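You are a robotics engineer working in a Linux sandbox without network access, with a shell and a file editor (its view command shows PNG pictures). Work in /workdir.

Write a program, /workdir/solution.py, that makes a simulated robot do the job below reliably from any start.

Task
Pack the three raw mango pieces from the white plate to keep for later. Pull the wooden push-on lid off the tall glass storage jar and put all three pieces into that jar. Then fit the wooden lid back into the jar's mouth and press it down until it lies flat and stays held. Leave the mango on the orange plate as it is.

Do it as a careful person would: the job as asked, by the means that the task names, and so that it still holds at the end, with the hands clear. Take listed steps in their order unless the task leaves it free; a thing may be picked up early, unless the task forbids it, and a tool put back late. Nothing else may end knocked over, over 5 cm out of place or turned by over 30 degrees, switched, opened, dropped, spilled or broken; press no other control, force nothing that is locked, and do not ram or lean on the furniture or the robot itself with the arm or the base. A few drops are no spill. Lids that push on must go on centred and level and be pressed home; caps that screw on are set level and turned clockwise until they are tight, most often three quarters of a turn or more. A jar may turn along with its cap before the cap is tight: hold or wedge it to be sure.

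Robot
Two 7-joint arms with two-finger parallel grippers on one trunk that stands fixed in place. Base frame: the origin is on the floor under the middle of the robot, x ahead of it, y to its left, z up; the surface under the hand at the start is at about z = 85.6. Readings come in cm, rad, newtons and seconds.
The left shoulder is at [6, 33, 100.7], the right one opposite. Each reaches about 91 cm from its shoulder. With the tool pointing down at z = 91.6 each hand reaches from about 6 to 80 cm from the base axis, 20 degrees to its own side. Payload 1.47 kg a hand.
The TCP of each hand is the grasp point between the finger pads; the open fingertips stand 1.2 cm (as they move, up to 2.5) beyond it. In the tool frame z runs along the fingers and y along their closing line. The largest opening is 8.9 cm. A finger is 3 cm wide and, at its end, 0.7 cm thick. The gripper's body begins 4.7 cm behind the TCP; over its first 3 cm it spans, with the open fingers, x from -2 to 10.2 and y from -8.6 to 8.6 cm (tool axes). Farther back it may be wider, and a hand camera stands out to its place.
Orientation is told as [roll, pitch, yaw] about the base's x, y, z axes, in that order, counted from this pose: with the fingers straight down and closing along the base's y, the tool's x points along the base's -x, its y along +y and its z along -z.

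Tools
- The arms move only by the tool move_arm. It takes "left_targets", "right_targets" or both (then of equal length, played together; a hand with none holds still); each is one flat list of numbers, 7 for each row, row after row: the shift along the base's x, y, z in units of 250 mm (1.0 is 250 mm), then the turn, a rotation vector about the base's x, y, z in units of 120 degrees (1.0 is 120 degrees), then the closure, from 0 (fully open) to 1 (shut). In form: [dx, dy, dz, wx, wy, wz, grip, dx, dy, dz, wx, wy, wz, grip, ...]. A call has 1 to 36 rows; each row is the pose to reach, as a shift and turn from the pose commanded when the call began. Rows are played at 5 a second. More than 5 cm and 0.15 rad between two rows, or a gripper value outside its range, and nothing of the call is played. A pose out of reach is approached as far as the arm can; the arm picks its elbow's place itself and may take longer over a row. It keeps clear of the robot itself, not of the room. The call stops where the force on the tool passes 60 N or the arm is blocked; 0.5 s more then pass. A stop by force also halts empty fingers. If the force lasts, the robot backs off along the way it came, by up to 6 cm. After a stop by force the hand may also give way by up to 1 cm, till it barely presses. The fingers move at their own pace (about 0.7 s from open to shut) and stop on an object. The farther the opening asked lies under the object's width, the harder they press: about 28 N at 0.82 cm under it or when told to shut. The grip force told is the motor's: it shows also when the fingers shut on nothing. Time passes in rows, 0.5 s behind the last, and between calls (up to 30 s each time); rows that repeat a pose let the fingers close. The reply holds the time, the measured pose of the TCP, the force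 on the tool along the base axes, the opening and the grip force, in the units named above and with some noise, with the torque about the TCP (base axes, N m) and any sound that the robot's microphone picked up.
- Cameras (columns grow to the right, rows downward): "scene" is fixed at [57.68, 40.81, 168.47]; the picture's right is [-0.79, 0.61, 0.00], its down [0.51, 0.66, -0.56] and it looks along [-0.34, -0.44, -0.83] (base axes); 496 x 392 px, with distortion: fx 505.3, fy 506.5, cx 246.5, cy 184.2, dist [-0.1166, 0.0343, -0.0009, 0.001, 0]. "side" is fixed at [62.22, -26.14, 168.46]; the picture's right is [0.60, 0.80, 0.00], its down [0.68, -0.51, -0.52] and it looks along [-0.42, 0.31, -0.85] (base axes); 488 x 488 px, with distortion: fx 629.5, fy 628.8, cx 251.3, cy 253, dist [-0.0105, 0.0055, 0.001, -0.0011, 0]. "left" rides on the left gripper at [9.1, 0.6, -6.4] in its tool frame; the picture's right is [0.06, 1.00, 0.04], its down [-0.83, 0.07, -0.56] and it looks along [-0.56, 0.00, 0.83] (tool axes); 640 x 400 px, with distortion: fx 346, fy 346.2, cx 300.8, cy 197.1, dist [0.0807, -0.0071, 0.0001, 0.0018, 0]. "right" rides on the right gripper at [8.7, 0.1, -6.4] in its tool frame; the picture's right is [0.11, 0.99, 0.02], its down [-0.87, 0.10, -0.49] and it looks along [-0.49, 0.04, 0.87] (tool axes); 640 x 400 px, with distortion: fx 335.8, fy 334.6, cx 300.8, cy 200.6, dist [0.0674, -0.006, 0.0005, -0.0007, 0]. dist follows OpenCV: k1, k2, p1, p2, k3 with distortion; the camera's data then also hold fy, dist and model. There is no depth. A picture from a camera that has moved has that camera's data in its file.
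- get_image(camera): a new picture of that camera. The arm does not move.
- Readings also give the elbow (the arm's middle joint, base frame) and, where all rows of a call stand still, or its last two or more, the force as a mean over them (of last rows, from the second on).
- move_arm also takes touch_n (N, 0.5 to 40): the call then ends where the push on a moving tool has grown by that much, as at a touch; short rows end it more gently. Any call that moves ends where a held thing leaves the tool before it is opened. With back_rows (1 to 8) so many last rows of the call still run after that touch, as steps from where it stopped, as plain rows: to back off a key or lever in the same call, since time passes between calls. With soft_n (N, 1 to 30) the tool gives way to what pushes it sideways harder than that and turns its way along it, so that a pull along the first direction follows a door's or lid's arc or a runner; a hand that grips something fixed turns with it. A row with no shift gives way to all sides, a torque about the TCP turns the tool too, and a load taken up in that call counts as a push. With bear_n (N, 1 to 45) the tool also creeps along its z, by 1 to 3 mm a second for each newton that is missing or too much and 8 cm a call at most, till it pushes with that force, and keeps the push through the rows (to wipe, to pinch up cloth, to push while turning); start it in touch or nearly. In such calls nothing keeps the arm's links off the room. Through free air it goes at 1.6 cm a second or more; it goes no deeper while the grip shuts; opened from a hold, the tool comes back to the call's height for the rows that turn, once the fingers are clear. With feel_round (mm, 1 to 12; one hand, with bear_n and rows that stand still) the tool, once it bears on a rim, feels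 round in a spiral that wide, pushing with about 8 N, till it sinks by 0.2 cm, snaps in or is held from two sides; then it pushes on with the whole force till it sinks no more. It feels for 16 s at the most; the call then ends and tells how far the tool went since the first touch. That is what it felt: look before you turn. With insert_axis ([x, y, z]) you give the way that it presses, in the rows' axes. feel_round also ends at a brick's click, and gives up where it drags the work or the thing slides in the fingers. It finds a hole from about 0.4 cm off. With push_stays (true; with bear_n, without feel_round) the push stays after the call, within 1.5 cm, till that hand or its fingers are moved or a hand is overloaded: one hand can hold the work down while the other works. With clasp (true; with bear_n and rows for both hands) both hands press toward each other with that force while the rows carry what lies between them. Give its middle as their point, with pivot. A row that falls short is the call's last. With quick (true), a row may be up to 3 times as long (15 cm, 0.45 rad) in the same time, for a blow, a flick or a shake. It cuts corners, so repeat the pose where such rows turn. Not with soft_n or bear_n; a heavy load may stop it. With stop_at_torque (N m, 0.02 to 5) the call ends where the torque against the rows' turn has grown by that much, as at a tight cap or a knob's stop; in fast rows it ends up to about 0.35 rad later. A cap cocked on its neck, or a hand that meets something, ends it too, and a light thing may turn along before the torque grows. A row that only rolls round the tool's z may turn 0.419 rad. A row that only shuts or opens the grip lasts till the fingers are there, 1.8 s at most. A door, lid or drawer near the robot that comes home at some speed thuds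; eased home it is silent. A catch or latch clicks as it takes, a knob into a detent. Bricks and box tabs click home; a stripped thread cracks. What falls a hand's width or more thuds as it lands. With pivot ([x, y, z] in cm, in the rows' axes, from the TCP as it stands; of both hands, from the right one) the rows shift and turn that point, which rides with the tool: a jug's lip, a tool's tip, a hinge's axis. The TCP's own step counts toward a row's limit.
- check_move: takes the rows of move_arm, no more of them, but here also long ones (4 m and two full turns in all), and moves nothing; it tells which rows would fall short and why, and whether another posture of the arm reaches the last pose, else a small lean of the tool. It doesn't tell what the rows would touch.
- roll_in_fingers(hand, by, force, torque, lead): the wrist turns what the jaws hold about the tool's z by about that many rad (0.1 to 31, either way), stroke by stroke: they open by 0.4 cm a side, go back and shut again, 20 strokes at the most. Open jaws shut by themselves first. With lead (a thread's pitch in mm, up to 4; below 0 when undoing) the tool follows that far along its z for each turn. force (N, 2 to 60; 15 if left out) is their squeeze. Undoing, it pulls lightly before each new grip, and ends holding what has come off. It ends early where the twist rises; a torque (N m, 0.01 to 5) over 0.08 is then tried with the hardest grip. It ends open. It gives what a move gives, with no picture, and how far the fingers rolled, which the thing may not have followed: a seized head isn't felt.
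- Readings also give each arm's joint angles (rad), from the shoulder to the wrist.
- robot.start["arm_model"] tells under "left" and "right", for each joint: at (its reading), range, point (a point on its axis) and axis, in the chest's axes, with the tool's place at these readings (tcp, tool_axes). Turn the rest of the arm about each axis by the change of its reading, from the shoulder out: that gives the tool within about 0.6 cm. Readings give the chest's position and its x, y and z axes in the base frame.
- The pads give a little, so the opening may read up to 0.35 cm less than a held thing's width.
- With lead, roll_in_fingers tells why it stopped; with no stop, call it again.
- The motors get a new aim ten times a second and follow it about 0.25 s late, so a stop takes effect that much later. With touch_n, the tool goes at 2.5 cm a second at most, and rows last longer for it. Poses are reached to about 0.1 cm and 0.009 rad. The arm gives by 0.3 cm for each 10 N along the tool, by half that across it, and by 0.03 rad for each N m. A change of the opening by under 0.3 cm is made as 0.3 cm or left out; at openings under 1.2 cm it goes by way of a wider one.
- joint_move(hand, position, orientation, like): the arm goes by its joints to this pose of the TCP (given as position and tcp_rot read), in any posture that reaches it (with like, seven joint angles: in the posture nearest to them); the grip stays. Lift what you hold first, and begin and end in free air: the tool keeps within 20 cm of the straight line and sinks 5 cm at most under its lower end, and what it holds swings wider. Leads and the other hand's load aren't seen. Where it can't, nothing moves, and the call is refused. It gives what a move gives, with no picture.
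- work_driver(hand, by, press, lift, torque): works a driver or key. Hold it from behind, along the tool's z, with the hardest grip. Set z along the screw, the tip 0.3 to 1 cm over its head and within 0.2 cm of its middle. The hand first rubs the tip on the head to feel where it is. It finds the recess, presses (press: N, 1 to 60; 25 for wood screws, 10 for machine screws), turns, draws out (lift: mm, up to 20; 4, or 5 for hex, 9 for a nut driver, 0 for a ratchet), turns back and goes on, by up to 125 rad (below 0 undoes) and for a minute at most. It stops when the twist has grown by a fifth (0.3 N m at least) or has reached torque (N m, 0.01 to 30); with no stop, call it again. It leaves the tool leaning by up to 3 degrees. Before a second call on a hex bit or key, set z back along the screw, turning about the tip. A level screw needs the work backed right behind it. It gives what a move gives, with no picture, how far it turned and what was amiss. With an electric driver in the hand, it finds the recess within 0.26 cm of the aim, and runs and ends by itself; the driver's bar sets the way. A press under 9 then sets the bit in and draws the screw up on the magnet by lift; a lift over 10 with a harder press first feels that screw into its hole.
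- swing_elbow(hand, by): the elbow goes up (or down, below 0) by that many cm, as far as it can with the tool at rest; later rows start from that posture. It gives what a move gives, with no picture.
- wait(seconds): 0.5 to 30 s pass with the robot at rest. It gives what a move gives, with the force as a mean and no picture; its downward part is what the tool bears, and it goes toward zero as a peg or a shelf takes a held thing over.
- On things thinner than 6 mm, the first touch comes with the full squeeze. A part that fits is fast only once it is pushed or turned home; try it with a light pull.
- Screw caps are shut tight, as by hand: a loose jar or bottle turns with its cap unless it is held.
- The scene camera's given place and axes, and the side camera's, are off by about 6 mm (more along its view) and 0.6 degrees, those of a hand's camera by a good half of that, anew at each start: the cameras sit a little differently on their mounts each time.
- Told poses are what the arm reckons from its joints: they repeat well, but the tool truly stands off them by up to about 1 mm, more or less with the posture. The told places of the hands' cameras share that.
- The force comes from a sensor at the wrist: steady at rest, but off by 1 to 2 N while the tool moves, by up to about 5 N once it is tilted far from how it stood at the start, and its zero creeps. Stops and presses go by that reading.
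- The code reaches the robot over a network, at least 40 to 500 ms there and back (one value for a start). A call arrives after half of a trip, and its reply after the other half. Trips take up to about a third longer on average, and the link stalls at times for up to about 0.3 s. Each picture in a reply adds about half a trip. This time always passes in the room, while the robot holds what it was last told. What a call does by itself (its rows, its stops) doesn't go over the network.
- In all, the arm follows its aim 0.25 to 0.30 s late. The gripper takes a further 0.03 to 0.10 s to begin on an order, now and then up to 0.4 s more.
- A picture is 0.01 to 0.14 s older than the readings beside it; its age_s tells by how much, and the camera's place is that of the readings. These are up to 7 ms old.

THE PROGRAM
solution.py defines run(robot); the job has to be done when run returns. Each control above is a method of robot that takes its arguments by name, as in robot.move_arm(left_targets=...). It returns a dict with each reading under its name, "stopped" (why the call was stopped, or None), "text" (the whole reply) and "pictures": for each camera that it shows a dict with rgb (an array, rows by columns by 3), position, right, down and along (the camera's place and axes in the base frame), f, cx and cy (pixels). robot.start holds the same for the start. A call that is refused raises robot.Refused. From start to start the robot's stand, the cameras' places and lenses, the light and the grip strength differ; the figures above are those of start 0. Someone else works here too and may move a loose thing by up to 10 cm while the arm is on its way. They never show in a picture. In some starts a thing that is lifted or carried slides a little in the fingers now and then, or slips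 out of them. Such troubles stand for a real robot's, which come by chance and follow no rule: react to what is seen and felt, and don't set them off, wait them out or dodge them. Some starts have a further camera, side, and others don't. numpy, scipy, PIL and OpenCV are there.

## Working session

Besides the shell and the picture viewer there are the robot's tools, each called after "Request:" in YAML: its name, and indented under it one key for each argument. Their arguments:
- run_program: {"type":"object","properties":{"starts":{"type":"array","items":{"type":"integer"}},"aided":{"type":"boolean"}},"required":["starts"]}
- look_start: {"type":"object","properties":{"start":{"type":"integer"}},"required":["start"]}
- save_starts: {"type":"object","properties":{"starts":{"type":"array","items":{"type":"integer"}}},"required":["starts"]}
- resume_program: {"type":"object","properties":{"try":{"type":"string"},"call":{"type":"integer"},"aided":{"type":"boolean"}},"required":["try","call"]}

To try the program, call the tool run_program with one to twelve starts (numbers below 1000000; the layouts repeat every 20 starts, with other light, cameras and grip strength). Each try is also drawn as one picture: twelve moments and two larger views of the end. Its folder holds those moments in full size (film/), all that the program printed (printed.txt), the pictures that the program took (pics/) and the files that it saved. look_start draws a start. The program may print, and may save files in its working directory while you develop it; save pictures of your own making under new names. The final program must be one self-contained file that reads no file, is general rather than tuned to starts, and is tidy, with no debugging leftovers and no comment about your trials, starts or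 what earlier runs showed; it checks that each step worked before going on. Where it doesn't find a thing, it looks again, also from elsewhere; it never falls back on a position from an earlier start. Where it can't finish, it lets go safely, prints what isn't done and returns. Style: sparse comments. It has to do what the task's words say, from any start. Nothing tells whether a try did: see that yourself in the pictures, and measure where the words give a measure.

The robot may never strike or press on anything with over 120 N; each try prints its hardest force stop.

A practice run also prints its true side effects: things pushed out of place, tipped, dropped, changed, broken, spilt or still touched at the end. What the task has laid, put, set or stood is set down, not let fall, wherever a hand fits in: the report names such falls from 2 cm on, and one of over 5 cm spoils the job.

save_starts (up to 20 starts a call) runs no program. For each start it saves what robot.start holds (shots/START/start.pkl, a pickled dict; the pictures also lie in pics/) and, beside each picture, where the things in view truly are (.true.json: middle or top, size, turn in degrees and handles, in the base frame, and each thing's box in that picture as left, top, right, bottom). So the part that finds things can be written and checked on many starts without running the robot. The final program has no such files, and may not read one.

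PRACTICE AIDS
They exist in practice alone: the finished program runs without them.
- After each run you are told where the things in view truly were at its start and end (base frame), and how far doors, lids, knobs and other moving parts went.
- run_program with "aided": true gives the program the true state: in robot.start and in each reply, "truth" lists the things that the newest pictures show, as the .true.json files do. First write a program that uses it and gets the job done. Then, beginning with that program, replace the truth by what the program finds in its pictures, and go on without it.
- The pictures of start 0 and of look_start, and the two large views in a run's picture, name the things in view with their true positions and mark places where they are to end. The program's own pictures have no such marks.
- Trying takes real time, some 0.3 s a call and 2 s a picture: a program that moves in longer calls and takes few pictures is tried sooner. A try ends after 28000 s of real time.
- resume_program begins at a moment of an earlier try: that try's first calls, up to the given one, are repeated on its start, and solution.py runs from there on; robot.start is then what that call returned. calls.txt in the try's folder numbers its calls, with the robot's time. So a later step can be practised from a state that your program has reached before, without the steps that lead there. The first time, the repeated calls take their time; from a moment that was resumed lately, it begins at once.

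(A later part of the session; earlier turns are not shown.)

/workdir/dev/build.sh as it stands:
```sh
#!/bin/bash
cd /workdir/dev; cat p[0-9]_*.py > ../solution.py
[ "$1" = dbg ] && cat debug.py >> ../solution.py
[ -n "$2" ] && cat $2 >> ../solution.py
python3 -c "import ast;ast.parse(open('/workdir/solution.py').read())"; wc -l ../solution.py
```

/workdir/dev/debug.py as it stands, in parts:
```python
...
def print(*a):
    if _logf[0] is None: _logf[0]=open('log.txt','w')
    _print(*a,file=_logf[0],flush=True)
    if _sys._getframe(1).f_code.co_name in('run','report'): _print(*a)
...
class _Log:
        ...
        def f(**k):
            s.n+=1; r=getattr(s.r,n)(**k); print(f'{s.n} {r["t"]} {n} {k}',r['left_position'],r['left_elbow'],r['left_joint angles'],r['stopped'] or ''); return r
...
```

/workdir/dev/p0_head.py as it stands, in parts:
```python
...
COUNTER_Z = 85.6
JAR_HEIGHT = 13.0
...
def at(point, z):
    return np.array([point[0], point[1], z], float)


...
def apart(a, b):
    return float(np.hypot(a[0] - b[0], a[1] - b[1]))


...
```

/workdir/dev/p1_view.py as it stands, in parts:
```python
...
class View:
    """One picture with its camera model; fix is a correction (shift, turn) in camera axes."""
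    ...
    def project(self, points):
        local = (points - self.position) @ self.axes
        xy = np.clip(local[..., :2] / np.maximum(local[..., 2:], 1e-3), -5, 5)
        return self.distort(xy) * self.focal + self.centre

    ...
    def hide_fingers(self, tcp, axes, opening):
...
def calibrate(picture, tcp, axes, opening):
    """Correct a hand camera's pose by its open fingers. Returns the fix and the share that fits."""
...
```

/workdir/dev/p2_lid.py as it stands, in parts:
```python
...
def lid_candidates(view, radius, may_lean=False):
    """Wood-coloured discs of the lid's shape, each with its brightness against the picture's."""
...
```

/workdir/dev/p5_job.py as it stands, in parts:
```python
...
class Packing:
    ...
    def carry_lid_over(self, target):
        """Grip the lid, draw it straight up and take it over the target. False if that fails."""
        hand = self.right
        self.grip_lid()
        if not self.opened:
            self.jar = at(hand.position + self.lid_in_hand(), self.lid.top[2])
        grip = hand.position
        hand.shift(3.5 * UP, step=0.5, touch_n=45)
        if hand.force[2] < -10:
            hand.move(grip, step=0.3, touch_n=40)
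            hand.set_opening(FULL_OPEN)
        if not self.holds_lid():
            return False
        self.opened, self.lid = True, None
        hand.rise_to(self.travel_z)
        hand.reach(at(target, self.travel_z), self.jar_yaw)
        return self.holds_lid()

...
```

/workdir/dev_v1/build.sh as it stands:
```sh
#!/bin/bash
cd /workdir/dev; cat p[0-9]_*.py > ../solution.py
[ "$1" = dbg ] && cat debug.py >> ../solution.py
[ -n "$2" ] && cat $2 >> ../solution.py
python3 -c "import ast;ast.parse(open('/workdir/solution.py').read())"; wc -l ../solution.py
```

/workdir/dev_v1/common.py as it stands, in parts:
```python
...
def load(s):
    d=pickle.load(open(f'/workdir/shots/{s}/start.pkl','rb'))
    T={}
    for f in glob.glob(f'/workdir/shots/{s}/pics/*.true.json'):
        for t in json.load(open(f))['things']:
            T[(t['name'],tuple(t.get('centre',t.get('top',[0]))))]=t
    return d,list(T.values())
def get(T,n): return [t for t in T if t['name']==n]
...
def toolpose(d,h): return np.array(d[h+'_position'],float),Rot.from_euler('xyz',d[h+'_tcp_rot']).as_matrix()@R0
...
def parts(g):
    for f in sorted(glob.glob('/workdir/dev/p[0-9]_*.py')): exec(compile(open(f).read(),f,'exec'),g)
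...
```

```bash
cd /workdir/dev; cat debug.py sm.py lg.sh tlid.py common.py
```

```text
# ---- development logging
import pickle as _pk, sys as _sys
np.set_printoptions(suppress=True, precision=2, linewidth=200, legacy='1.25')
_print=print; _logf=[None]
def print(*a):
    if _logf[0] is None: _logf[0]=open('log.txt','w')
    _print(*a,file=_logf[0],flush=True)
    if _sys._getframe(1).f_code.co_name in('run','report'): _print(*a)
def _fmt(x):
    if isinstance(x,(float,np.floating)): return f'{x:.2f}'
    if isinstance(x,(tuple,list)): return '('+' '.join(_fmt(i) for i in x)+')'
    return 'view' if isinstance(x,View) else str(x)
def _who():
    f=_sys._getframe(2); n=[]
    while f:
        if isinstance(f.f_locals.get('self'),Packing) and f.f_code.co_name!='do': n.append(f.f_code.co_name)
        f=f.f_back
    return '<'.join(n[:2])
class _Log:
    def __init__(s,r): s.r=r; s.start=r.start; s.Refused=r.Refused; s.n=0; s.last=r.start; s.known={}
    def __getattr__(s,n):
        def f(**k):
            s.n+=1; r=getattr(s.r,n)(**k); print(f'{s.n} {r["t"]} {n} {k}',r['left_position'],r['left_elbow'],r['left_joint angles'],r['stopped'] or ''); return r
        return f
    def truth(s,r):
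        T=r.get('truth') or []
        jar=[t for t in s.start.get('truth',[]) if t['name']=='glass storage jar']
        for t in T:
            if t['name'] in('glass storage jar','lid','side plate') or t['name']=='raw mango piece' and jar and (t['centre'][1]<jar[0]['centre'][1]-4 or t['centre'][0]<jar[0]['centre'][0]+5):
                k=s.known.setdefault(t['name'],[])
                if not any(np.linalg.norm(np.subtract(t['centre'],c))<.25 for c in (k if 'mango' in t['name'] else k[-1:])):
                    k.append(t['centre']); print('      TRUE',t['name'],t['centre'],'top',t['foot_top_z'][1],'yaw',t['yaw'],'tilt',t['tilt'])
    def move_arm(s,**k):
        s.n+=1; r=s.last=s.r.move_arm(**k); h='left' if 'left_targets' in k else 'right'
        extra=[l for l in r['text'].split('\n') if not l.startswith(('left_','right_','chest','t:','stopped','left joints','right joints'))]
        st=(r['stopped'] or '').replace('the force on the tool changed by as much as was asked','TOUCH').split('; the commanded')[0]
        print(f"{s.n} {r['t']} {_who()} {h[0].upper()}",r[h+'_position'],np.degrees(r[h+'_tcp_rot']).round().astype(int),'F',r[h+'_contact_force'],'w',r[h+'_width'],r[h+'_gripper_force'],*(['e',r['left_elbow'][2],'j',r[h+'_joint angles']] if h=='left' else ['e',r['right_elbow'][2]]),st,*extra)
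        return r
    def get_image(s,camera):
        s.n+=1; r=s.r.get_image(camera=camera); w=_who(); print(f'{s.n} pic {camera} {w}'); s.truth(r)
        p=dict(r['pictures'][camera]); p.pop('rgb'); j=_job[0]
        _pk.dump(dict(pic=p,cam=camera,who=w,truth=r.get('truth'),read={k:v for k,v in s.last.items() if k not in('pictures','truth')},fix=getattr(j,camera).camera_fix if camera in('left','right') else np.zeros(6),cz=j.counter_z,jar=j.jar,plate=j.plate,png=cv2.imencode('.png',np.asarray(r['pictures'][camera]['rgb']))[1]),open(f'c{s.n:03d}.pkl','wb'))
        return r
def _spy(owner,name):
    f=owner[name] if isinstance(owner,dict) else getattr(owner,name,None)
    if f is None: return
    def g(*a,**k):
        r=f(*a,**k); print('    ->',name,_fmt(r)); return r
    owner.__setitem__(name,g) if isinstance(owner,dict) else setattr(owner,name,g)
for _n in ['calibrate','find_plate','plan_grip']: _spy(globals(),_n)
for _n in ['track_lid','pieces_in','parking_spot','lid_in_hand','search_lid','hover_over_lid','carry_lid_over','set_lid_in_mouth','lay_lid_down','pick_piece','put_piece_in','try_holding_jar','lid_is_home','press_lid','pieces_in_jar']: _spy(Packing,_n)
_job=[None]; _init=Packing.__init__
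def _i(self,robot): _job[0]=self; _init(self,robot)
Packing.__init__=_i
_run=run
def run(robot):
    _logf[0]=None; l=_Log(robot); l.truth(robot.start); _run(l)
import sys,glob,re,collections
for f in sorted(glob.glob(f'/workdir/runs/{sys.argv[1]}*/log.txt')):
    L=open(f).read().split('\n'); ev=[]; n=0; t=0
    for l in L:
        m=re.match(r'(\d+) ([\d.]+)?',l)
        if m: n=m.group(1); t=m.group(2) or t
        if 'False' in l and '->' in l: ev.append(f'{n}:{l.split()[1]}=F')
        if 'left the tool' in l: ev.append(f'{n}:LEFT')
        elif 'stopped' in l and 'TOUCH' not in l: ev.append(f'{n}:STOP')
        elif 'TOUCH' in l and not any(k in l for k in('grip_piece','press_lid','lay_lid','set_lid_in')): ev.append(f'{n}:touch@'+l.split()[2].split('<')[0])
        if 'heard' in l: ev.append(f'{n}:'+l.split('heard: ')[1].split()[0])
        if ' pic ' in l and ('search' in l or 'stray' in l): ev.append(f'{n}:search')
    print(f.split('/')[-2],n,t,' '.join(ev))
#!/bin/bash
sed 's/<[a-z_]*//; s/, / /g; s/stopped in row [0-9]* (\(right\|left\) hand)://; s/  */ /g' /workdir/runs/$1/log.txt | awk -v a=$2 -v b=$3 '/^[0-9]/{n=$1} n>=a&&n<=b' | cut -c1-190
from common import *
parts(globals())
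err=[];e2=[];gold=[];FX={}
for s in S:
    d,T=load(s); t=(get(T,'lid') or get(load(s%20)[1],'lid'))[0]; true=at(t['centre'],t['foot_top_z'][1]); vs=[]
    for h in('left','right'):
        p=d['pictures'][h]; tp,R=toolpose(d,h); fix,q=calibrate(p,tp,R,8.89); v=View(p,fix); v.hide_fingers(tp,R,8.89); FX[s,h]=fix
        t0=time.time(); c=lid_candidates(v,4.25); dt=time.time()-t0
        hit=[x for x in c if apart(x[0],true)<3]
        gold+=[[*(x[0]-true),x[1],x[2]] for x in c if apart(x[0],true)>=3]
        if hit: err.append([*(hit[0][0]-true),hit[0][1],hit[0][2],dt]); vs.append(v); g=hit[0][0]
        else: print('miss',s,h,v.project(true))
    if len(vs)==2:
        top,r,q=fit_lid(vs,g,4.25,free_radius=True); e2.append([*(top-true),r,q])
pickle.dump(FX,open('fx.pkl','wb'))
for o in(err,e2,gold): print(len(o)); print(np.percentile(o,[0,10,50,90,100],axis=0))
import pickle,json,glob,os,numpy as np,cv2
def load(s):
    d=pickle.load(open(f'/workdir/shots/{s}/start.pkl','rb'))
    T={}
    for f in glob.glob(f'/workdir/shots/{s}/pics/*.true.json'):
        for t in json.load(open(f))['things']:
            T[(t['name'],tuple(t.get('centre',t.get('top',[0]))))]=t
    return d,list(T.values())
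def get(T,n): return [t for t in T if t['name']==n]
def mont(ims,cols,path,size=(640,400)):
    ims=[cv2.resize(np.ascontiguousarray(i),size,interpolation=cv2.INTER_AREA if i.shape[1]>size[0] else cv2.INTER_CUBIC) for i in ims]
    while len(ims)%cols: ims.append(ims[0]*0)
    cv2.imwrite(path,np.vstack([np.hstack(ims[i:i+cols]) for i in range(0,len(ims),cols)])[:,:,::-1])
from scipy.spatial.transform import Rotation as Rot
R0=np.diag([-1.,1,-1])
def toolpose(d,h): return np.array(d[h+'_position'],float),Rot.from_euler('xyz',d[h+'_tcp_rot']).as_matrix()@R0
def proj(p,P):
    A=np.array([p['right'],p['down'],p['along']]); q=(np.atleast_2d(P)-p['position'])@A.T
    K=np.array([[p['f'],0,p['cx']],[0,p['fy'],p['cy']],[0,0,1]])
    return cv2.projectPoints(q,np.zeros(3),np.zeros(3),K,np.array(p['dist']))[0][:,0]
np.set_printoptions(suppress=True,linewidth=200,precision=2)
import time
def parts(g):
    for f in sorted(glob.glob('/workdir/dev/p[0-9]_*.py')): exec(compile(open(f).read(),f,'exec'),g)
S=sorted(int(s) for s in os.listdir('/workdir/shots'))
```

```bash
cd /workdir/dev; cat > tlid.py <<'E'
from common import *
parts(globals())
err=[];e2=[];gold=[];FX={}
for s in S:
    d,T=load(s); t=(get(T,'lid') or get(load(s%20)[1],'lid'))[0]; true=at(t['centre'],t['foot_top_z'][1]); found=[]
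    for h in('left','right'):
        p=d['pictures'][h]; tp,R=toolpose(d,h); fix,q=calibrate(p,tp,R,8.89); v=View(p,fix); v.hide_fingers(tp,R,8.89); FX[s,h]=fix
        t0=time.time(); c=lid_candidates(v,4.24); dt=time.time()-t0
        hit=[x for x in c if apart(x[0].top,true)<3]
        gold+=[[*(x[0].top-true),x[0].share,x[1]] for x in c if apart(x[0].top,true)>=3]
        if hit: err.append([*(hit[0][0].top-true),hit[0][0].share,hit[0][1],dt])
        else: print('miss',s,h,v.project(true))
        height=COUNTER_Z+JAR_HEIGHT
        found+=[(min(lid.top[2] - height, 1) + 6 * lid.share + 6 * paleness, lid.top) for lid,paleness in c if -2.2 < lid.top[2] - height < 4]
    if not found: print('NONE',s)
    elif apart(max(found,key=lambda f:f[0])[1],true)>2.5: print('WRONG',s,found,true)
pickle.dump(FX,open('fx.pkl','wb'))
for o in(err,gold): print(len(o)); print(np.percentile(o,[0,10,50,90,100],axis=0))
E
python3 tlid.py; ./build.sh dbg
```

```text
miss 15 left [274.64 363.62]
miss 15 right [476.32 399.3 ]
NONE 15
miss 35 left [281.44 319.3 ]
miss 35 right [449.14 352.46]
NONE 35
miss 55 right [501.14 353.08]
miss 75 right [483.92 339.38]
miss 1015 left [297.8 370.8]
miss 1015 right [423.69 325.57]
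NONE 1015
miss 2001 right [521.43 285.94]
miss 10015 left [334.31 328.24]
miss 10015 right [498.52 314.46]
NONE 10015
69
[[-0.4  -0.47 -1.06  0.69  0.47  0.12]
 [-0.   -0.16 -0.35  0.92  0.66  0.14]
 [ 0.19 -0.01 -0.13  1.    0.9   0.22]
 [ 0.4   0.22  0.18  1.    1.06  0.57]
 [ 0.61  0.46  0.74  1.    1.17  0.9 ]]
85
[[-16.31 -55.39 -63.66   0.67   0.27]
 [ 18.33 -32.14 -14.45   0.86   0.33]
 [ 22.6  -29.32  -5.69   1.     0.46]
 [ 54.78  66.63  -4.65   1.     0.64]
 [ 81.14  92.75  -1.1    1.     0.75]]
1160 ../solution.py
```

Request:
run_program:
  starts: [10,14,15,1,20,23,24,25]
  aided: true

```text
start 10: the program ran to its end; ended at 60 s after 34 calls; force stops 0; side effects: none; picture: runs/010_start10/film.png
truly, at the start (base frame, cm): glass storage jar middle [38.5, 2.6, 92.4], turned -89.0 degrees; raw mango piece middle [36.5, -15.1, 88.1], turned -106.0 degrees; raw mango piece middle [37.5, -22.7, 87.9], turned -106.0 degrees; raw mango piece middle [31.0, -19.8, 87.9], turned -106.0 degrees; lid middle [38.5, 2.6, 98.5], turned -89.0 degrees; side plate middle [35.4, -18.9, 87.7], turned -106.0 degrees; pickle jar lid middle [57.1, -24.2, 96.3], turned -36.0 degrees; raw mango piece middle [53.7, 14.5, 88.6], turned 89.0 degrees; raw mango piece middle [52.8, 15.5, 87.8], turned 108.0 degrees; raw mango piece middle [52.8, 13.5, 87.8], turned -76.0 degrees; raw mango piece middle [54.8, 12.4, 88.6], turned 105.0 degrees; raw mango piece middle [53.2, 17.6, 87.7], turned 59.0 degrees; raw mango piece middle [55.0, 16.0, 88.4], turned -21.0 degrees; pickle jar middle [57.1, -24.2, 91.6], turned -36.0 degrees; raw mango piece middle [53.9, 13.9, 87.6], turned -72.0 degrees; raw mango piece middle [54.1, 15.3, 87.7], turned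 174.0 degrees
truly, at the end (base frame, cm): glass storage jar middle [38.6, 2.6, 92.4], turned -88.0 degrees; raw mango piece middle [36.5, -15.1, 88.1], turned -106.0 degrees; raw mango piece middle [37.5, -22.7, 87.9], turned -106.0 degrees; raw mango piece middle [31.0, -19.8, 87.9], turned -106.0 degrees; lid middle [38.6, 2.6, 98.5], turned -89.0 degrees; side plate middle [35.4, -18.9, 87.7], turned -106.0 degrees; raw mango piece middle [53.7, 14.5, 88.6], turned 89.0 degrees; raw mango piece middle [52.8, 13.5, 87.8], turned -76.0 degrees; raw mango piece middle [52.8, 15.5, 87.8], turned 108.0 degrees; raw mango piece middle [54.8, 12.4, 88.6], turned 105.0 degrees; raw mango piece middle [53.9, 13.9, 87.6], turned -72.0 degrees; raw mango piece middle [54.1, 10.9, 87.8], turned -126.0 degrees; raw mango piece middle [54.1, 15.3, 87.7], turned 174.0 degrees; raw mango piece middle [55.0, 16.0, 88.4], turned -21.0 degrees; raw mango piece middle [55.4, 10.4, 88.4], turned -157.0 degrees; raw mango piece middle [55.0, 12.7, 87.6], turned -129.0 degrees
Stopped: 45 is not a number from 0.5 to 40.
Not done: taking the lid off; packing the mango (0 of 3 pieces put in); pressing the lid home.

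start 14: the program ran to its end; ended at 58 s after 33 calls; force stops 0; side effects: none; picture: runs/010_start14/film.png
truly, at the start (base frame, cm): glass storage jar middle [39.3, -1.8, 91.3], turned -76.0 degrees; raw mango piece middle [35.8, -20.6, 86.9], turned -97.0 degrees; raw mango piece middle [38.0, -28.0, 86.7], turned -97.0 degrees; raw mango piece middle [31.1, -26.2, 86.8], turned -97.0 degrees; lid middle [39.3, -1.8, 97.3], turned -76.0 degrees; side plate middle [35.3, -24.6, 86.6], turned -97.0 degrees; pickle jar lid middle [55.5, -30.7, 95.1], turned -63.0 degrees; pickle jar middle [55.5, -30.7, 90.5], turned -63.0 degrees; raw mango piece middle [55.0, 8.3, 87.4], turned 86.0 degrees; raw mango piece middle [54.2, 9.3, 86.7], turned 105.0 degrees; raw mango piece middle [54.1, 7.4, 86.6], turned -79.0 degrees
truly, at the end (base frame, cm): glass storage jar middle [39.3, -1.8, 91.3], turned -76.0 degrees; raw mango piece middle [35.8, -20.6, 86.9], turned -97.0 degrees; raw mango piece middle [38.0, -28.0, 86.7], turned -97.0 degrees; raw mango piece middle [31.1, -26.2, 86.8], turned -97.0 degrees; lid middle [39.3, -1.8, 97.3], turned -76.0 degrees; side plate middle [35.3, -24.6, 86.6], turned -97.0 degrees; raw mango piece middle [55.0, 8.3, 87.4], turned 86.0 degrees; raw mango piece middle [54.2, 9.3, 86.7], turned 105.0 degrees; raw mango piece middle [54.1, 7.4, 86.6], turned -79.0 degrees; raw mango piece middle [56.0, 6.1, 87.4], turned 102.0 degrees; raw mango piece middle [54.7, 11.4, 86.5], turned 56.0 degrees; raw mango piece middle [55.2, 7.7, 86.5], turned -76.0 degrees; raw mango piece middle [55.5, 9.1, 86.5], turned 171.0 degrees; raw mango piece middle [55.2, 4.7, 86.6], turned -130.0 degrees; raw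 mango piece middle [56.4, 9.8, 87.2], turned -24.0 degrees; raw mango piece middle [56.5, 4.1, 87.2], turned -160.0 degrees
Stopped: 45 is not a number from 0.5 to 40.
Not done: taking the lid off; packing the mango (0 of 3 pieces put in); pressing the lid home.

start 15: the program ran to its end; ended at 81 s after 43 calls; force stops 0; side effects: none; picture: runs/010_start15/film.png
truly, at the start (base frame, cm): glass storage jar middle [69.9, 6.4, 92.3], turned -79.0 degrees; raw mango piece middle [66.8, -12.3, 88.0], turned -79.0 degrees; raw mango piece middle [71.1, -18.7, 87.8], turned -79.0 degrees; raw mango piece middle [64.0, -19.0, 87.8], turned -79.0 degrees; lid middle [69.9, 6.4, 98.3], turned -79.0 degrees
truly, at the end (base frame, cm): glass storage jar middle [69.9, 6.5, 92.3], turned -79.0 degrees; raw mango piece middle [66.8, -12.3, 88.0], turned -79.0 degrees; raw mango piece middle [71.1, -18.7, 87.8], turned -79.0 degrees; raw mango piece middle [64.0, -19.0, 87.8], turned -79.0 degrees; lid middle [69.9, 6.5, 98.5], turned -79.0 degrees; side plate middle [67.6, -16.3, 87.6], turned -79.0 degrees; raw mango piece middle [85.3, 17.2, 88.5], turned 90.0 degrees; raw mango piece middle [84.4, 18.2, 87.7], turned 109.0 degrees; raw mango piece middle [84.4, 16.2, 87.7], turned -76.0 degrees; raw mango piece middle [84.8, 20.2, 87.6], turned 59.0 degrees; raw mango piece middle [86.4, 15.1, 88.4], turned 106.0 degrees; raw mango piece middle [85.5, 16.6, 87.5], turned -72.0 degrees; raw mango piece middle [85.8, 13.6, 87.7], turned -126.0 degrees; raw mango piece middle [85.7, 18.0, 87.6], turned 174.0 degrees; raw mango piece middle [86.6, 18.7, 88.3], turned -21.0 degrees; raw mango piece middle [87.1, 13.1, 88.3], turned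 -156.0 degrees
truly, parts that move: kitchen scale tare button slides from 0 (shut) to 2 (open) mm: -0 at the start, -0 to -0 on the way, -0 at the end
Stopped: 45 is not a number from 0.5 to 40.
Not done: taking the lid off; packing the mango (0 of 3 pieces put in); pressing the lid home.

start 1: the program ran to its end; ended at 60 s after 33 calls; force stops 0; side effects: none; picture: runs/010_start1/film.png
truly, at the start (base frame, cm): glass storage jar middle [58.2, 4.7, 91.1], turned -93.0 degrees; raw mango piece middle [55.2, -17.2, 86.7], turned -77.0 degrees; raw mango piece middle [59.7, -23.4, 86.6], turned -77.0 degrees; raw mango piece middle [52.6, -23.9, 86.6], turned -77.0 degrees; lid middle [58.2, 4.7, 97.1], turned -93.0 degrees; side plate middle [56.1, -21.1, 86.4], turned -77.0 degrees
truly, at the end (base frame, cm): glass storage jar middle [58.0, 4.6, 91.1], turned -96.0 degrees; raw mango piece middle [55.2, -17.2, 86.7], turned -77.0 degrees; raw mango piece middle [59.7, -23.4, 86.6], turned -77.0 degrees; raw mango piece middle [52.6, -23.9, 86.6], turned -77.0 degrees; lid middle [58.0, 4.6, 97.1], turned -96.0 degrees; side plate middle [56.1, -21.1, 86.4], turned -77.0 degrees; raw mango piece middle [73.2, 16.1, 87.2], turned 92.0 degrees; raw mango piece middle [72.3, 17.1, 86.5], turned 112.0 degrees; raw mango piece middle [72.4, 15.1, 86.5], turned -73.0 degrees; pickle jar lid middle [77.8, -22.8, 95.0], turned -141.0 degrees; raw mango piece middle [72.6, 19.1, 86.4], turned 62.0 degrees; raw mango piece middle [74.4, 14.1, 87.2], turned 108.0 degrees; raw mango piece middle [73.5, 15.5, 86.3], turned -69.0 degrees; raw mango piece middle [73.8, 12.5, 86.4], turned -123.0 degrees; raw mango piece middle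 [73.6, 16.9, 86.4], turned 177.0 degrees; raw mango piece middle [74.4, 17.7, 87.0], turned -18.0 degrees
Stopped: 45 is not a number from 0.5 to 40.
Not done: taking the lid off; packing the mango (0 of 3 pieces put in); pressing the lid home.

start 20: the program ran to its end; ended at 67 s after 34 calls; force stops 0; side effects: none; picture: runs/010_start20/film.png
truly, at the start (base frame, cm): glass storage jar middle [39.0, 11.0, 91.3], turned -77.0 degrees; raw mango piece middle [37.0, -5.6, 87.0], turned -69.0 degrees; raw mango piece middle [42.3, -11.1, 86.8], turned -69.0 degrees; raw mango piece middle [35.4, -12.7, 86.8], turned -69.0 degrees; lid middle [39.0, 11.0, 97.3], turned -77.0 degrees; pickle jar lid middle [59.6, -14.5, 95.2], turned -114.0 degrees; side plate middle [38.5, -9.4, 86.6], turned -69.0 degrees; raw mango piece middle [52.3, 24.3, 87.5], turned 97.0 degrees; raw mango piece middle [53.7, 22.3, 87.4], turned 113.0 degrees; raw mango piece middle [51.6, 23.2, 86.7], turned -68.0 degrees; raw mango piece middle [51.3, 25.2, 86.7], turned 117.0 degrees; raw mango piece middle [53.3, 20.8, 86.7], turned -118.0 degrees; raw mango piece middle [54.6, 20.5, 87.3], turned -149.0 degrees; raw mango piece middle [52.6, 23.7, 86.5], turned -64.0 degrees; raw mango piece middle [53.4, 26.0, 87.3], turned -13.0 degrees; raw mango piece middle [51.4, 27.2, 86.6], turned 67.0 degrees
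truly, at the end (base frame, cm): glass storage jar middle [39.1, 11.0, 91.3], turned -76.0 degrees; raw mango piece middle [37.0, -5.6, 87.0], turned -69.0 degrees; raw mango piece middle [42.3, -11.1, 86.8], turned -69.0 degrees; raw mango piece middle [35.4, -12.7, 86.8], turned -69.0 degrees; lid middle [39.1, 11.0, 97.3], turned -76.0 degrees; side plate middle [38.5, -9.4, 86.6], turned -69.0 degrees; raw mango piece middle [52.3, 24.3, 87.5], turned 97.0 degrees; raw mango piece middle [51.6, 23.2, 86.7], turned -68.0 degrees; raw mango piece middle [51.3, 25.2, 86.7], turned 117.0 degrees; raw mango piece middle [53.7, 22.3, 87.4], turned 113.0 degrees; raw mango piece middle [51.4, 27.2, 86.6], turned 67.0 degrees; raw mango piece middle [52.6, 23.7, 86.5], turned -64.0 degrees; raw mango piece middle [53.3, 20.8, 86.7], turned -118.0 degrees; raw mango piece middle [52.6, 25.1, 86.6], turned -178.0 degrees; raw mango piece middle [53.4, 26.0, 87.3], turned -13.0 degrees; raw mango piece middle [54.6, 20.5, 87.3], turned -149.0 degrees
Stopped: 45 is not a number from 0.5 to 40.
Not done: taking the lid off; packing the mango (0 of 3 pieces put in); pressing the lid home.

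start 23: the program ran to its end; ended at 63 s after 34 calls; force stops 0; side effects: none; picture: runs/010_start23/film.png
truly, at the start (base frame, cm): glass storage jar middle [36.3, 7.1, 92.5], turned -112.0 degrees; raw mango piece middle [32.6, -12.0, 88.1], turned -89.0 degrees; raw mango piece middle [35.7, -19.1, 88.0], turned -89.0 degrees; raw mango piece middle [28.7, -18.1, 88.0], turned -89.0 degrees; lid middle [36.3, 7.1, 98.5], turned -112.0 degrees; pickle jar lid middle [53.3, -23.5, 96.4], turned -114.0 degrees; side plate middle [32.6, -16.1, 87.8], turned -89.0 degrees; pickle jar middle [53.3, -23.5, 91.7], turned -114.0 degrees; raw mango piece middle [52.5, 17.1, 88.6], turned 86.0 degrees; raw mango piece middle [53.5, 14.9, 88.6], turned 102.0 degrees; raw mango piece middle [51.6, 16.1, 87.8], turned -79.0 degrees; raw mango piece middle [51.6, 18.1, 87.9], turned 106.0 degrees; raw mango piece middle [54.0, 12.9, 88.5], turned -159.0 degrees; raw mango piece middle [52.8, 13.4, 87.8], turned -129.0 degrees; raw mango piece middle [52.7, 16.5, 87.7], turned -75.0 degrees; raw mango piece middle [53.8, 18.5, 88.4], turned -24.0 degrees
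truly, at the end (base frame, cm): glass storage jar middle [36.3, 7.1, 92.5], turned -112.0 degrees; raw mango piece middle [32.6, -12.0, 88.1], turned -89.0 degrees; raw mango piece middle [35.7, -19.1, 88.0], turned -89.0 degrees; raw mango piece middle [28.7, -18.1, 88.0], turned -89.0 degrees; lid middle [36.3, 7.1, 98.5], turned -113.0 degrees; side plate middle [32.6, -16.1, 87.8], turned -89.0 degrees; raw mango piece middle [52.5, 17.1, 88.6], turned 86.0 degrees; raw mango piece middle [51.6, 18.1, 87.9], turned 106.0 degrees; raw mango piece middle [51.6, 16.1, 87.8], turned -79.0 degrees; raw mango piece middle [52.2, 20.1, 87.8], turned 56.0 degrees; raw mango piece middle [53.5, 14.9, 88.6], turned 102.0 degrees; raw mango piece middle [52.7, 16.5, 87.7], turned -75.0 degrees; raw mango piece middle [52.9, 17.9, 87.8], turned 171.0 degrees; raw mango piece middle [52.8, 13.4, 87.8], turned -129.0 degrees; raw mango piece middle [53.8, 18.5, 88.4], turned -24.0 degrees; raw mango piece middle [54.0, 12.9, 88.5], turned -159.0 degrees
Stopped: 45 is not a number from 0.5 to 40.
Not done: taking the lid off; packing the mango (0 of 3 pieces put in); pressing the lid home.

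start 24: the program ran to its end; ended at 58 s after 34 calls; force stops 0; side effects: none; picture: runs/010_start24/film.png
truly, at the start (base frame, cm): glass storage jar middle [40.4, 6.9, 90.9], turned -83.0 degrees; raw mango piece middle [38.1, -14.2, 86.5], turned -92.0 degrees; raw mango piece middle [40.8, -21.4, 86.4], turned -92.0 degrees; raw mango piece middle [33.8, -20.1, 86.4], turned -92.0 degrees; lid middle [40.4, 6.9, 96.9], turned -83.0 degrees; pickle jar lid middle [58.8, -21.1, 94.7], turned -98.0 degrees; side plate middle [37.9, -18.2, 86.2], turned -92.0 degrees; raw mango piece middle [54.4, 18.9, 87.0], turned 92.0 degrees; raw mango piece middle [53.5, 19.8, 86.3], turned 112.0 degrees; raw mango piece middle [53.6, 17.8, 86.2], turned -73.0 degrees; raw mango piece middle [55.6, 16.8, 87.0], turned 108.0 degrees; raw mango piece middle [53.8, 21.8, 86.2], turned 62.0 degrees; raw mango piece middle [55.6, 20.4, 86.8], turned -18.0 degrees; raw mango piece middle [54.7, 18.2, 86.1], turned -69.0 degrees; raw mango piece middle [54.8, 19.7, 86.2], turned 177.0 degrees; raw mango piece middle [55.1, 15.3, 86.2], turned -123.0 degrees
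truly, at the end (base frame, cm): glass storage jar middle [40.4, 6.9, 90.9], turned -83.0 degrees; raw mango piece middle [38.1, -14.2, 86.5], turned -92.0 degrees; raw mango piece middle [40.8, -21.4, 86.4], turned -92.0 degrees; raw mango piece middle [33.8, -20.1, 86.4], turned -92.0 degrees; lid middle [40.4, 7.0, 97.0], turned -83.0 degrees; side plate middle [37.9, -18.2, 86.2], turned -92.0 degrees; raw mango piece middle [54.4, 18.9, 87.0], turned 92.0 degrees; raw mango piece middle [53.5, 19.8, 86.3], turned 112.0 degrees; raw mango piece middle [53.6, 17.8, 86.2], turned -73.0 degrees; raw mango piece middle [55.6, 16.8, 87.0], turned 108.0 degrees; raw mango piece middle [53.8, 21.8, 86.2], turned 62.0 degrees; raw mango piece middle [54.7, 18.2, 86.1], turned -69.0 degrees; raw mango piece middle [54.8, 19.7, 86.2], turned 177.0 degrees; raw mango piece middle [55.1, 15.3, 86.2], turned -123.0 degrees; raw mango piece middle [55.6, 20.4, 86.8], turned -18.0 degrees; raw mango piece middle [56.4, 14.8, 86.8], turned -153.0 degrees
Stopped: 45 is not a number from 0.5 to 40.
Not done: taking the lid off; packing the mango (0 of 3 pieces put in); pressing the lid home.

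start 25: the program ran to its end; ended at 60 s after 34 calls; force stops 0; side effects: none; picture: runs/010_start25/film.png
truly, at the start (base frame, cm): glass storage jar middle [40.3, 8.9, 91.0], turned -67.0 degrees; raw mango piece middle [41.4, -9.2, 86.6], turned -91.0 degrees; raw mango piece middle [44.3, -16.4, 86.4], turned -91.0 degrees; raw mango piece middle [37.3, -15.2, 86.5], turned -91.0 degrees; lid middle [40.3, 8.9, 97.0], turned -67.0 degrees; side plate middle [41.3, -13.3, 86.3], turned -91.0 degrees; raw mango piece middle [54.7, 23.2, 87.1], turned 97.0 degrees; pickle jar lid middle [62.2, -16.8, 94.8], turned -48.0 degrees; raw mango piece middle [53.7, 24.0, 86.4], turned 116.0 degrees; raw mango piece middle [54.0, 22.1, 86.3], turned -69.0 degrees; raw mango piece middle [56.1, 21.2, 87.1], turned 113.0 degrees; raw mango piece middle [53.9, 26.1, 86.2], turned 66.0 degrees; raw mango piece middle [55.0, 22.6, 86.2], turned -65.0 degrees; raw mango piece middle [55.6, 19.7, 86.3], turned -119.0 degrees; raw mango piece middle [55.8, 24.9, 86.9], turned -14.0 degrees; raw mango piece middle [55.0, 24.0, 86.2], turned -179.0 degrees
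truly, at the end (base frame, cm): glass storage jar middle [40.3, 8.9, 91.0], turned -66.0 degrees; raw mango piece middle [41.4, -9.2, 86.6], turned -91.0 degrees; raw mango piece middle [44.3, -16.4, 86.4], turned -91.0 degrees; raw mango piece middle [37.3, -15.2, 86.5], turned -91.0 degrees; lid middle [40.3, 8.9, 97.1], turned -66.0 degrees; side plate middle [41.3, -13.3, 86.3], turned -91.0 degrees; raw mango piece middle [54.7, 23.2, 87.1], turned 97.0 degrees; raw mango piece middle [54.0, 22.1, 86.3], turned -69.0 degrees; raw mango piece middle [53.7, 24.0, 86.4], turned 116.0 degrees; raw mango piece middle [56.1, 21.2, 87.1], turned 113.0 degrees; raw mango piece middle [53.9, 26.1, 86.2], turned 66.0 degrees; raw mango piece middle [55.6, 19.7, 86.3], turned -119.0 degrees; raw mango piece middle [55.0, 22.6, 86.2], turned -65.0 degrees; raw mango piece middle [55.0, 24.0, 86.2], turned -179.0 degrees; raw mango piece middle [55.8, 24.9, 86.9], turned -14.0 degrees; raw mango piece middle [57.0, 19.3, 86.9], turned -149.0 degrees
Stopped: 45 is not a number from 0.5 to 40.
Not done: taking the lid off; packing the mango (0 of 3 pieces put in); pressing the lid home.
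```

```bash
cd /workdir/dev; grep -n -B8 -A14 "3.5 \* UP" ../dev_v1/p5_job.py | head -70; ./lg.sh 010_start15 0 60
```

```text
237-        hand = self.right
238-        spot = self.parking_spot()
239-        top = self.grip_lid(self.jar, self.jar_yaw)
240-        if top is None:
241-            raise Failed("the lid could not be gripped")
242-        self.seat = hand.position
243-        self.jar = at(self.seat, top[2])
244-        self.lid_in_hand = self.held_lid_offset()
245:        hand.shift(3.5 * UP, step=0.4)
246-        hand.move(at(spot, self.travel_z), self.jar_yaw, least_lean(at(spot, self.travel_z)))
247-        hand.move(spot + (LID_HEIGHT + 2.5) * UP, self.jar_yaw)
248-        hand.move(spot + (LID_HEIGHT - 1.5) * UP, self.jar_yaw, step=0.3, touch_n=3)
249-        self.lid = hand.position + 0.15 * UP
250-        self.counter_z = self.plate[2] = self.lid[2] - LID_HEIGHT
251-        hand.set_opening(FULL_OPEN)
252-        hand.rise_to(self.lid[2] + 6)
253-
254-    def held_lid_offset(self):
255-        hand = self.right
256-        top, _, share = fit_lid([hand.look()], hand.position + 0.15 * UP, self.radius, (20, 10, 4, 3))
257-        return top - hand.position, share
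258-
259-    def close_jar(self):
 TRUE glass storage jar [69.9 6.4 92.3] top 98.0 yaw -79.0 tilt 0
 TRUE raw mango piece [66.8 -12.3 88.0] top 88.7 yaw -79.0 tilt 0
 TRUE raw mango piece [71.1 -18.7 87.8] top 88.3 yaw -79.0 tilt 0
 TRUE raw mango piece [64.0 -19.0 87.8] top 88.4 yaw -79.0 tilt 0
 TRUE lid [69.9 6.4 98.3] top 99.6 yaw -79.0 tilt 0
 -> calibrate ([-0.12 0.16 0.29 -0. 0. 0. ] 1.00)
 -> calibrate ([-0.19 0.19 0.61 0. -0. 0. ] 0.97)
1 4.1 locate_jar L [40.01 31.91 119.38] [0 0 0] F [-0.2 0.0 0.2] w 8.88 0.0 e 128.89 j [0.843 -0.464 -0.539 1.74 -0.239 1.801 -2.845] 
2 8.9 view_of R [43.66 -9.47 122.72] [ -2 3 -164] F [-0.1 0.4 0.5] w 8.88 0.1 e 130.2 
3 11.7 view_of R [48.46 -4.5 123.75] [ -6 -2 110] F [-0.5 -0.4 0.7] w 8.88 0.0 e 128.0 
4 pic right view_of
 TRUE side plate [67.6 -16.3 87.6] top 88.6 yaw -79.0 tilt 0
 -> find_plate ([ 68.87 -16.78 85.6 ] 0.90)
 -> find_plate ([ 69.12 -16.03 85.6 ] 0.95)
5 16.0 try_holding_jar L [62.33 22.68 115.69] [ 0 0 115] F [-0.1 -0.1 -0.1] w 8.88 0.0 e 123.09 j [0.51 0.572 -0.682 0.778 0.367 1.881 -1.107] 
6 19.1 try_holding_jar L [65.33 16.48 108.69] [ 137 90 -108] F [0.1 0.6 1.0] w 8.88 0.0 e 127.91 j [0.398 0.258 -0.525 2.0 1.871 1.393 -2.231] 
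7 21.5 view_of R [67.46 0.44 114.73] [-24 -3 115] F [0.1 0.4 0.2] w 8.88 0.1 e 122.89 
8 pic right view_of
 -> track_lid ([69.83 6.49 99.75] 4.24 [0. 0. 0.] 1.00)
9 25.7 beside_jar<genexpr> L [65.66 15.51 100.78] [ 106 90 -139] F [0.0 0.4 0.9] w 8.88 0.0 e 125.62 j [0.408 0.424 -0.534 2.021 1.967 1.484 -2.37] 
10 26.6 swing_elbow {'hand': 'left' 'by': 3.079999999999984} [65.66 15.51 100.78] [21.91 29.01 125.62] [0.408 0.424 -0.536 2.021 1.967 1.482 -2.37] 
11 30.9 beside_jar<genexpr> L [65.56 15.67 94.25] [ 93 90 -152] F [0.0 0.5 1.2] w 8.88 0.1 e 122.91 j [0.358 0.567 -0.492 2.014 2.016 1.555 -2.478] 
12 pic left try_holding_jar
13 pic right try_holding_jar
 -> track_lid ([69.84 6.55 99.68] 4.24 [0. 0. 0.] 0.94)
14 32.3 swing_elbow {'hand': 'left' 'by': 5.789999999999992} [65.56 15.67 94.26] [25.2 29.6 123.19] [0.278 0.546 -0.4 2.011 1.986 1.515 -2.494] 
15 34.9 beside_jar L [67.28 11.86 94.19] [ 113 90 -132] F [-0.1 0.7 0.7] w 8.88 0.0 e 122.52 j [0.319 0.579 -0.356 1.946 2.051 1.442 -2.482] 
16 pic right try_holding_jar
 -> track_lid ([69.79 6.46 99.82] 4.24 [0. 0. 0.] 1.00)
17 36.1 swing_elbow {'hand': 'left' 'by': 6.179999999999993} [67.29 11.92 94.22] [25.71 28.41 122.52] [0.319 0.579 -0.356 1.948 2.051 1.442 -2.482] 
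18 39.1 beside_jar L [69.69 6.76 94.15] [ 126 90 -119] F [0.0 0.4 0.9] w 8.88 0.0 e 121.0 j [0.367 0.651 -0.304 1.819 2.112 1.353 -2.454] 
19 40.3 try_holding_jar L [69.69 6.77 94.15] [ 134 90 -111] F [0.1 0.9 1.0] w 8.48 27.5 e 121.0 j [0.367 0.651 -0.305 1.819 2.112 1.353 -2.454] 
 -> try_holding_jar True
20 pic right bring_jar_in_reach
21 43.3 view_of R [71.53 -21.2 105.87] [ -6 1 115] F [-0.3 0.2 0.5] w 8.88 0.0 e 119.51 
22 pic right view_of
 -> find_plate ([ 67.62 -16.28 86.68] 0.94)
23 49.5 slide_jar L [59.49 -0.75 94.13] [ 132 90 -113] F [1.1 0.9 1.0] w 8.48 27.1 e 125.19 j [0.501 0.429 -0.208 2.145 2.258 1.251 -2.646] 
24 50.5 view_of R [70.01 -21.47 107.06] [ -6 1 115] F [-0.2 0.6 0.2] w 8.88 0.0 e 121.51 
25 pic right view_of
 TRUE glass storage jar [59.6 -1.1 92.3] top 98.0 yaw -79.0 tilt 0
 TRUE lid [59.6 -1.1 98.4] top 99.6 yaw -79.0 tilt 0
 -> find_plate ([ 67.62 -16.28 86.68] 0.95)
26 52.6 view_of R [69.38 -39.61 110.85] [ -8 4 115] F [0.4 0.5 0.4] w 8.88 0.0 e 123.6 
27 pic right view_of
 -> parking_spot [ 60.62 -34.28 86.68]
28 56.1 over_lid R [59.68 -1.11 104.88] [ 0 0 115] F [0.2 0.2 0.2] w 8.88 0.0 e 122.21 
29 57.9 over_lid R [59.63 -0.95 104.19] [ 0 0 115] F [0.0 0.1 0.3] w 8.88 0.0 e 122.3 
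30 pic right hover_over_lid
 -> track_lid ([59.58 -1.13 99.76] 4.24 [0. 0. 0.] 0.98)
 -> hover_over_lid True
31 60.0 over_lid R [59.54 -1.08 101.59] [ 0 0 115] F [0.0 0.6 0.3] w 8.88 0.1 e 122.82 
32 62.2 over_lid R [59.56 -1.1 99.41] [ 0 0 115] F [0.0 0.1 0.0] w 8.88 0.0 e 123.0 
33 64.0 grip_lid R [59.58 -1.09 99.56] [ 0 0 115] F [0.4 0.6 2.7] w 8.4 28.0 e 122.81 heard: pop
34 pic right lid_in_hand
 -> lid_in_hand [-0. -0.03 0.27]
Stopped: 45 is not a number from 0.5 to 40.
36 65.4 withdraw_right R [59.58 -1.09 99.58] [ 0 0 115] F [-0.2 -0.1 1.8] w 8.4 28.1 e 122.81 TOUCH
37 66.6 withdraw_right R [59.58 -1.09 99.58] [ 0 0 115] F [0.0 0.4 0.0] w 8.88 0.1 e 122.81 
38 68.2 withdraw_right R [59.57 -1.12 103.82] [ 0 0 115] F [0.3 0.4 0.3] w 8.88 0.0 e 122.49 
39 70.4 withdraw_right R [55.48 -16.54 106.88] [ 0 0 115] F [0.1 0.5 0.1] w 8.88 0.1 e 128.91 
40 76.3 slide_jar L [69.71 6.81 94.12] [ 125 90 -120] F [-0.6 -0.5 0.9] w 8.48 27.9 e 120.99 j [0.344 0.648 -0.279 1.817 2.103 1.344 -2.459] 
41 77.3 release_jar L [69.71 6.82 94.12] [ 129 90 -116] F [0.2 0.5 0.8] w 8.88 0.1 e 120.99 j [0.344 0.648 -0.281 1.817 2.101 1.344 -2.459] 
42 79.4 release_jar L [65.59 15.57 94.19] [ 124 90 -121] F [0.1 0.7 0.8] w 8.88 0.0 e 123.21 j [0.232 0.543 -0.346 2.005 1.969 1.496 -2.501] 
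43 80.8 withdraw_left L [65.61 15.6 108.54] [ 77 90 -168] F [0.3 0.4 0.9] w 8.88 0.0 e 127.79 j [0.267 0.253 -0.36 1.984 1.855 1.347 -2.238] 
Not done: taking the lid off; packing the mango (0 of 3 pieces put in); pressing the lid home.
```

```bash
cd /workdir/dev; sed -i 's/step=0.5, touch_n=45/step=0.5, touch_n=40/' p5_job.py; ./build.sh dbg
```

```text
1160 ../solution.py
```

Request:
run_program:
  starts: [14,15,20,23]
  aided: true

```text
start 14: the program ran to its end; ended at 248 s after 145 calls; force stops 0; side effects: none; picture: runs/011_start14/film.png
truly, at the start (base frame, cm): glass storage jar middle [39.3, -1.8, 91.3], turned -76.0 degrees; raw mango piece middle [35.8, -20.6, 86.9], turned -97.0 degrees; raw mango piece middle [38.0, -28.0, 86.7], turned -97.0 degrees; raw mango piece middle [31.1, -26.2, 86.8], turned -97.0 degrees; lid middle [39.3, -1.8, 97.3], turned -76.0 degrees; side plate middle [35.3, -24.6, 86.6], turned -97.0 degrees; pickle jar lid middle [55.5, -30.7, 95.1], turned -63.0 degrees; pickle jar middle [55.5, -30.7, 90.5], turned -63.0 degrees; raw mango piece middle [55.0, 8.3, 87.4], turned 86.0 degrees; raw mango piece middle [54.2, 9.3, 86.7], turned 105.0 degrees; raw mango piece middle [54.1, 7.4, 86.6], turned -79.0 degrees
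truly, at the end (base frame, cm): glass storage jar middle [39.4, -1.7, 91.3], turned -76.0 degrees; raw mango piece middle [39.7, -1.9, 86.8], turned -78.0 degrees; raw mango piece middle [36.7, -0.5, 86.5], turned 58.0 degrees; raw mango piece middle [37.0, -2.8, 86.4], turned 100.0 degrees; lid middle [39.4, -1.7, 97.3], turned -70.0 degrees; side plate middle [35.3, -24.6, 86.6], turned -97.0 degrees; raw mango piece middle [55.0, 8.3, 87.4], turned 86.0 degrees; raw mango piece middle [54.2, 9.3, 86.7], turned 105.0 degrees; raw mango piece middle [54.1, 7.4, 86.6], turned -79.0 degrees; raw mango piece middle [56.0, 6.1, 87.4], turned 102.0 degrees; raw mango piece middle [54.7, 11.4, 86.5], turned 56.0 degrees; raw mango piece middle [55.2, 7.7, 86.5], turned -76.0 degrees; raw mango piece middle [55.5, 9.1, 86.5], turned 171.0 degrees; raw mango piece middle [55.2, 4.7, 86.6], turned -130.0 degrees; raw mango piece middle [56.4, 9.8, 87.2], turned -24.0 degrees; raw mango piece middle [56.5, 4.1, 87.2], turned -160.0 degrees
The mango is packed and the lid is home.

start 15: the program ran to its end; ended at 236 s after 140 calls; force stops 0; side effects: none; picture: runs/011_start15/film.png
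truly, at the start (base frame, cm): glass storage jar middle [69.9, 6.4, 92.3], turned -79.0 degrees; raw mango piece middle [66.8, -12.3, 88.0], turned -79.0 degrees; raw mango piece middle [71.1, -18.7, 87.8], turned -79.0 degrees; raw mango piece middle [64.0, -19.0, 87.8], turned -79.0 degrees; lid middle [69.9, 6.4, 98.3], turned -79.0 degrees
truly, at the end (base frame, cm): glass storage jar middle [69.8, 6.6, 92.3], turned -79.0 degrees; raw mango piece middle [70.3, 6.4, 87.8], turned -57.0 degrees; raw mango piece middle [67.9, 8.8, 87.6], turned 46.0 degrees; raw mango piece middle [66.8, 5.4, 87.7], turned 87.0 degrees; lid middle [69.8, 6.6, 98.3], turned -76.0 degrees; side plate middle [67.6, -16.3, 87.6], turned -79.0 degrees; raw mango piece middle [85.3, 17.2, 88.5], turned 90.0 degrees; raw mango piece middle [84.4, 18.2, 87.7], turned 109.0 degrees; raw mango piece middle [84.4, 16.2, 87.7], turned -76.0 degrees; raw mango piece middle [84.8, 20.2, 87.6], turned 59.0 degrees; raw mango piece middle [86.4, 15.1, 88.4], turned 106.0 degrees; raw mango piece middle [85.5, 16.6, 87.5], turned -72.0 degrees; raw mango piece middle [85.8, 13.6, 87.7], turned -126.0 degrees; raw mango piece middle [85.7, 18.0, 87.6], turned 174.0 degrees; raw mango piece middle [86.6, 18.7, 88.3], turned -21.0 degrees; raw mango piece middle [87.1, 13.1, 88.3], turned -156.0 degrees
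truly, parts that move: kitchen scale tare button slides from 0 (shut) to 2 (open) mm: -0 at the start, -0 to -0 on the way, -0 at the end
The mango is packed and the lid is home.

start 20: the program ran to its end; ended at 249 s after 132 calls; force stops 0; side effects: none; picture: runs/011_start20/film.png
truly, at the start (base frame, cm): glass storage jar middle [39.0, 11.0, 91.3], turned -77.0 degrees; raw mango piece middle [37.0, -5.6, 87.0], turned -69.0 degrees; raw mango piece middle [42.3, -11.1, 86.8], turned -69.0 degrees; raw mango piece middle [35.4, -12.7, 86.8], turned -69.0 degrees; lid middle [39.0, 11.0, 97.3], turned -77.0 degrees; pickle jar lid middle [59.6, -14.5, 95.2], turned -114.0 degrees; side plate middle [38.5, -9.4, 86.6], turned -69.0 degrees; raw mango piece middle [52.3, 24.3, 87.5], turned 97.0 degrees; raw mango piece middle [53.7, 22.3, 87.4], turned 113.0 degrees; raw mango piece middle [51.6, 23.2, 86.7], turned -68.0 degrees; raw mango piece middle [51.3, 25.2, 86.7], turned 117.0 degrees; raw mango piece middle [53.3, 20.8, 86.7], turned -118.0 degrees; raw mango piece middle [54.6, 20.5, 87.3], turned -149.0 degrees; raw mango piece middle [52.6, 23.7, 86.5], turned -64.0 degrees; raw mango piece middle [53.4, 26.0, 87.3], turned -13.0 degrees; raw mango piece middle [51.4, 27.2, 86.6], turned 67.0 degrees
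truly, at the end (base frame, cm): glass storage jar middle [39.0, 11.2, 91.3], turned -76.0 degrees; raw mango piece middle [40.8, 9.8, 86.6], turned -91.0 degrees; raw mango piece middle [39.4, 10.5, 86.7], turned -80.0 degrees; raw mango piece middle [36.0, 12.2, 86.5], turned 67.0 degrees; lid middle [39.0, 11.2, 97.3], turned -74.0 degrees; side plate middle [38.6, -9.3, 86.6], turned -69.0 degrees; raw mango piece middle [52.3, 24.3, 87.5], turned 97.0 degrees; raw mango piece middle [51.6, 23.2, 86.7], turned -68.0 degrees; raw mango piece middle [51.3, 25.2, 86.7], turned 117.0 degrees; raw mango piece middle [53.7, 22.3, 87.4], turned 113.0 degrees; raw mango piece middle [51.4, 27.2, 86.6], turned 67.0 degrees; raw mango piece middle [52.6, 23.7, 86.5], turned -64.0 degrees; raw mango piece middle [53.3, 20.8, 86.7], turned -118.0 degrees; raw mango piece middle [52.6, 25.1, 86.6], turned -178.0 degrees; raw mango piece middle [53.4, 26.0, 87.3], turned -13.0 degrees; raw mango piece middle [54.6, 20.5, 87.3], turned -149.0 degrees
The mango is packed and the lid is home.

start 23: the program ran to its end; ended at 236 s after 138 calls; force stops 0; side effects: none; picture: runs/011_start23/film.png
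truly, at the start (base frame, cm): glass storage jar middle [36.3, 7.1, 92.5], turned -112.0 degrees; raw mango piece middle [32.6, -12.0, 88.1], turned -89.0 degrees; raw mango piece middle [35.7, -19.1, 88.0], turned -89.0 degrees; raw mango piece middle [28.7, -18.1, 88.0], turned -89.0 degrees; lid middle [36.3, 7.1, 98.5], turned -112.0 degrees; pickle jar lid middle [53.3, -23.5, 96.4], turned -114.0 degrees; side plate middle [32.6, -16.1, 87.8], turned -89.0 degrees; pickle jar middle [53.3, -23.5, 91.7], turned -114.0 degrees; raw mango piece middle [52.5, 17.1, 88.6], turned 86.0 degrees; raw mango piece middle [53.5, 14.9, 88.6], turned 102.0 degrees; raw mango piece middle [51.6, 16.1, 87.8], turned -79.0 degrees; raw mango piece middle [51.6, 18.1, 87.9], turned 106.0 degrees; raw mango piece middle [54.0, 12.9, 88.5], turned -159.0 degrees; raw mango piece middle [52.8, 13.4, 87.8], turned -129.0 degrees; raw mango piece middle [52.7, 16.5, 87.7], turned -75.0 degrees; raw mango piece middle [53.8, 18.5, 88.4], turned -24.0 degrees
truly, at the end (base frame, cm): glass storage jar middle [36.2, 7.2, 92.5], turned -111.0 degrees; raw mango piece middle [38.4, 5.6, 87.8], turned -87.0 degrees; raw mango piece middle [33.9, 8.7, 87.7], turned -16.0 degrees; raw mango piece middle [37.2, 7.4, 88.0], turned -79.0 degrees; lid middle [36.2, 7.2, 98.5], turned -99.0 degrees; side plate middle [32.7, -16.0, 87.8], turned -89.0 degrees; raw mango piece middle [52.5, 17.1, 88.6], turned 86.0 degrees; raw mango piece middle [51.6, 18.1, 87.9], turned 106.0 degrees; raw mango piece middle [51.6, 16.1, 87.8], turned -79.0 degrees; raw mango piece middle [52.2, 20.1, 87.8], turned 56.0 degrees; raw mango piece middle [53.5, 14.9, 88.6], turned 102.0 degrees; raw mango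 piece middle [52.7, 16.5, 87.7], turned -75.0 degrees; raw mango piece middle [52.9, 17.9, 87.8], turned 171.0 degrees; raw mango piece middle [52.8, 13.4, 87.8], turned -129.0 degrees; raw mango piece middle [53.8, 18.5, 88.4], turned -24.0 degrees; raw mango piece middle [54.0, 12.9, 88.5], turned -159.0 degrees
The mango is packed and the lid is home.
```

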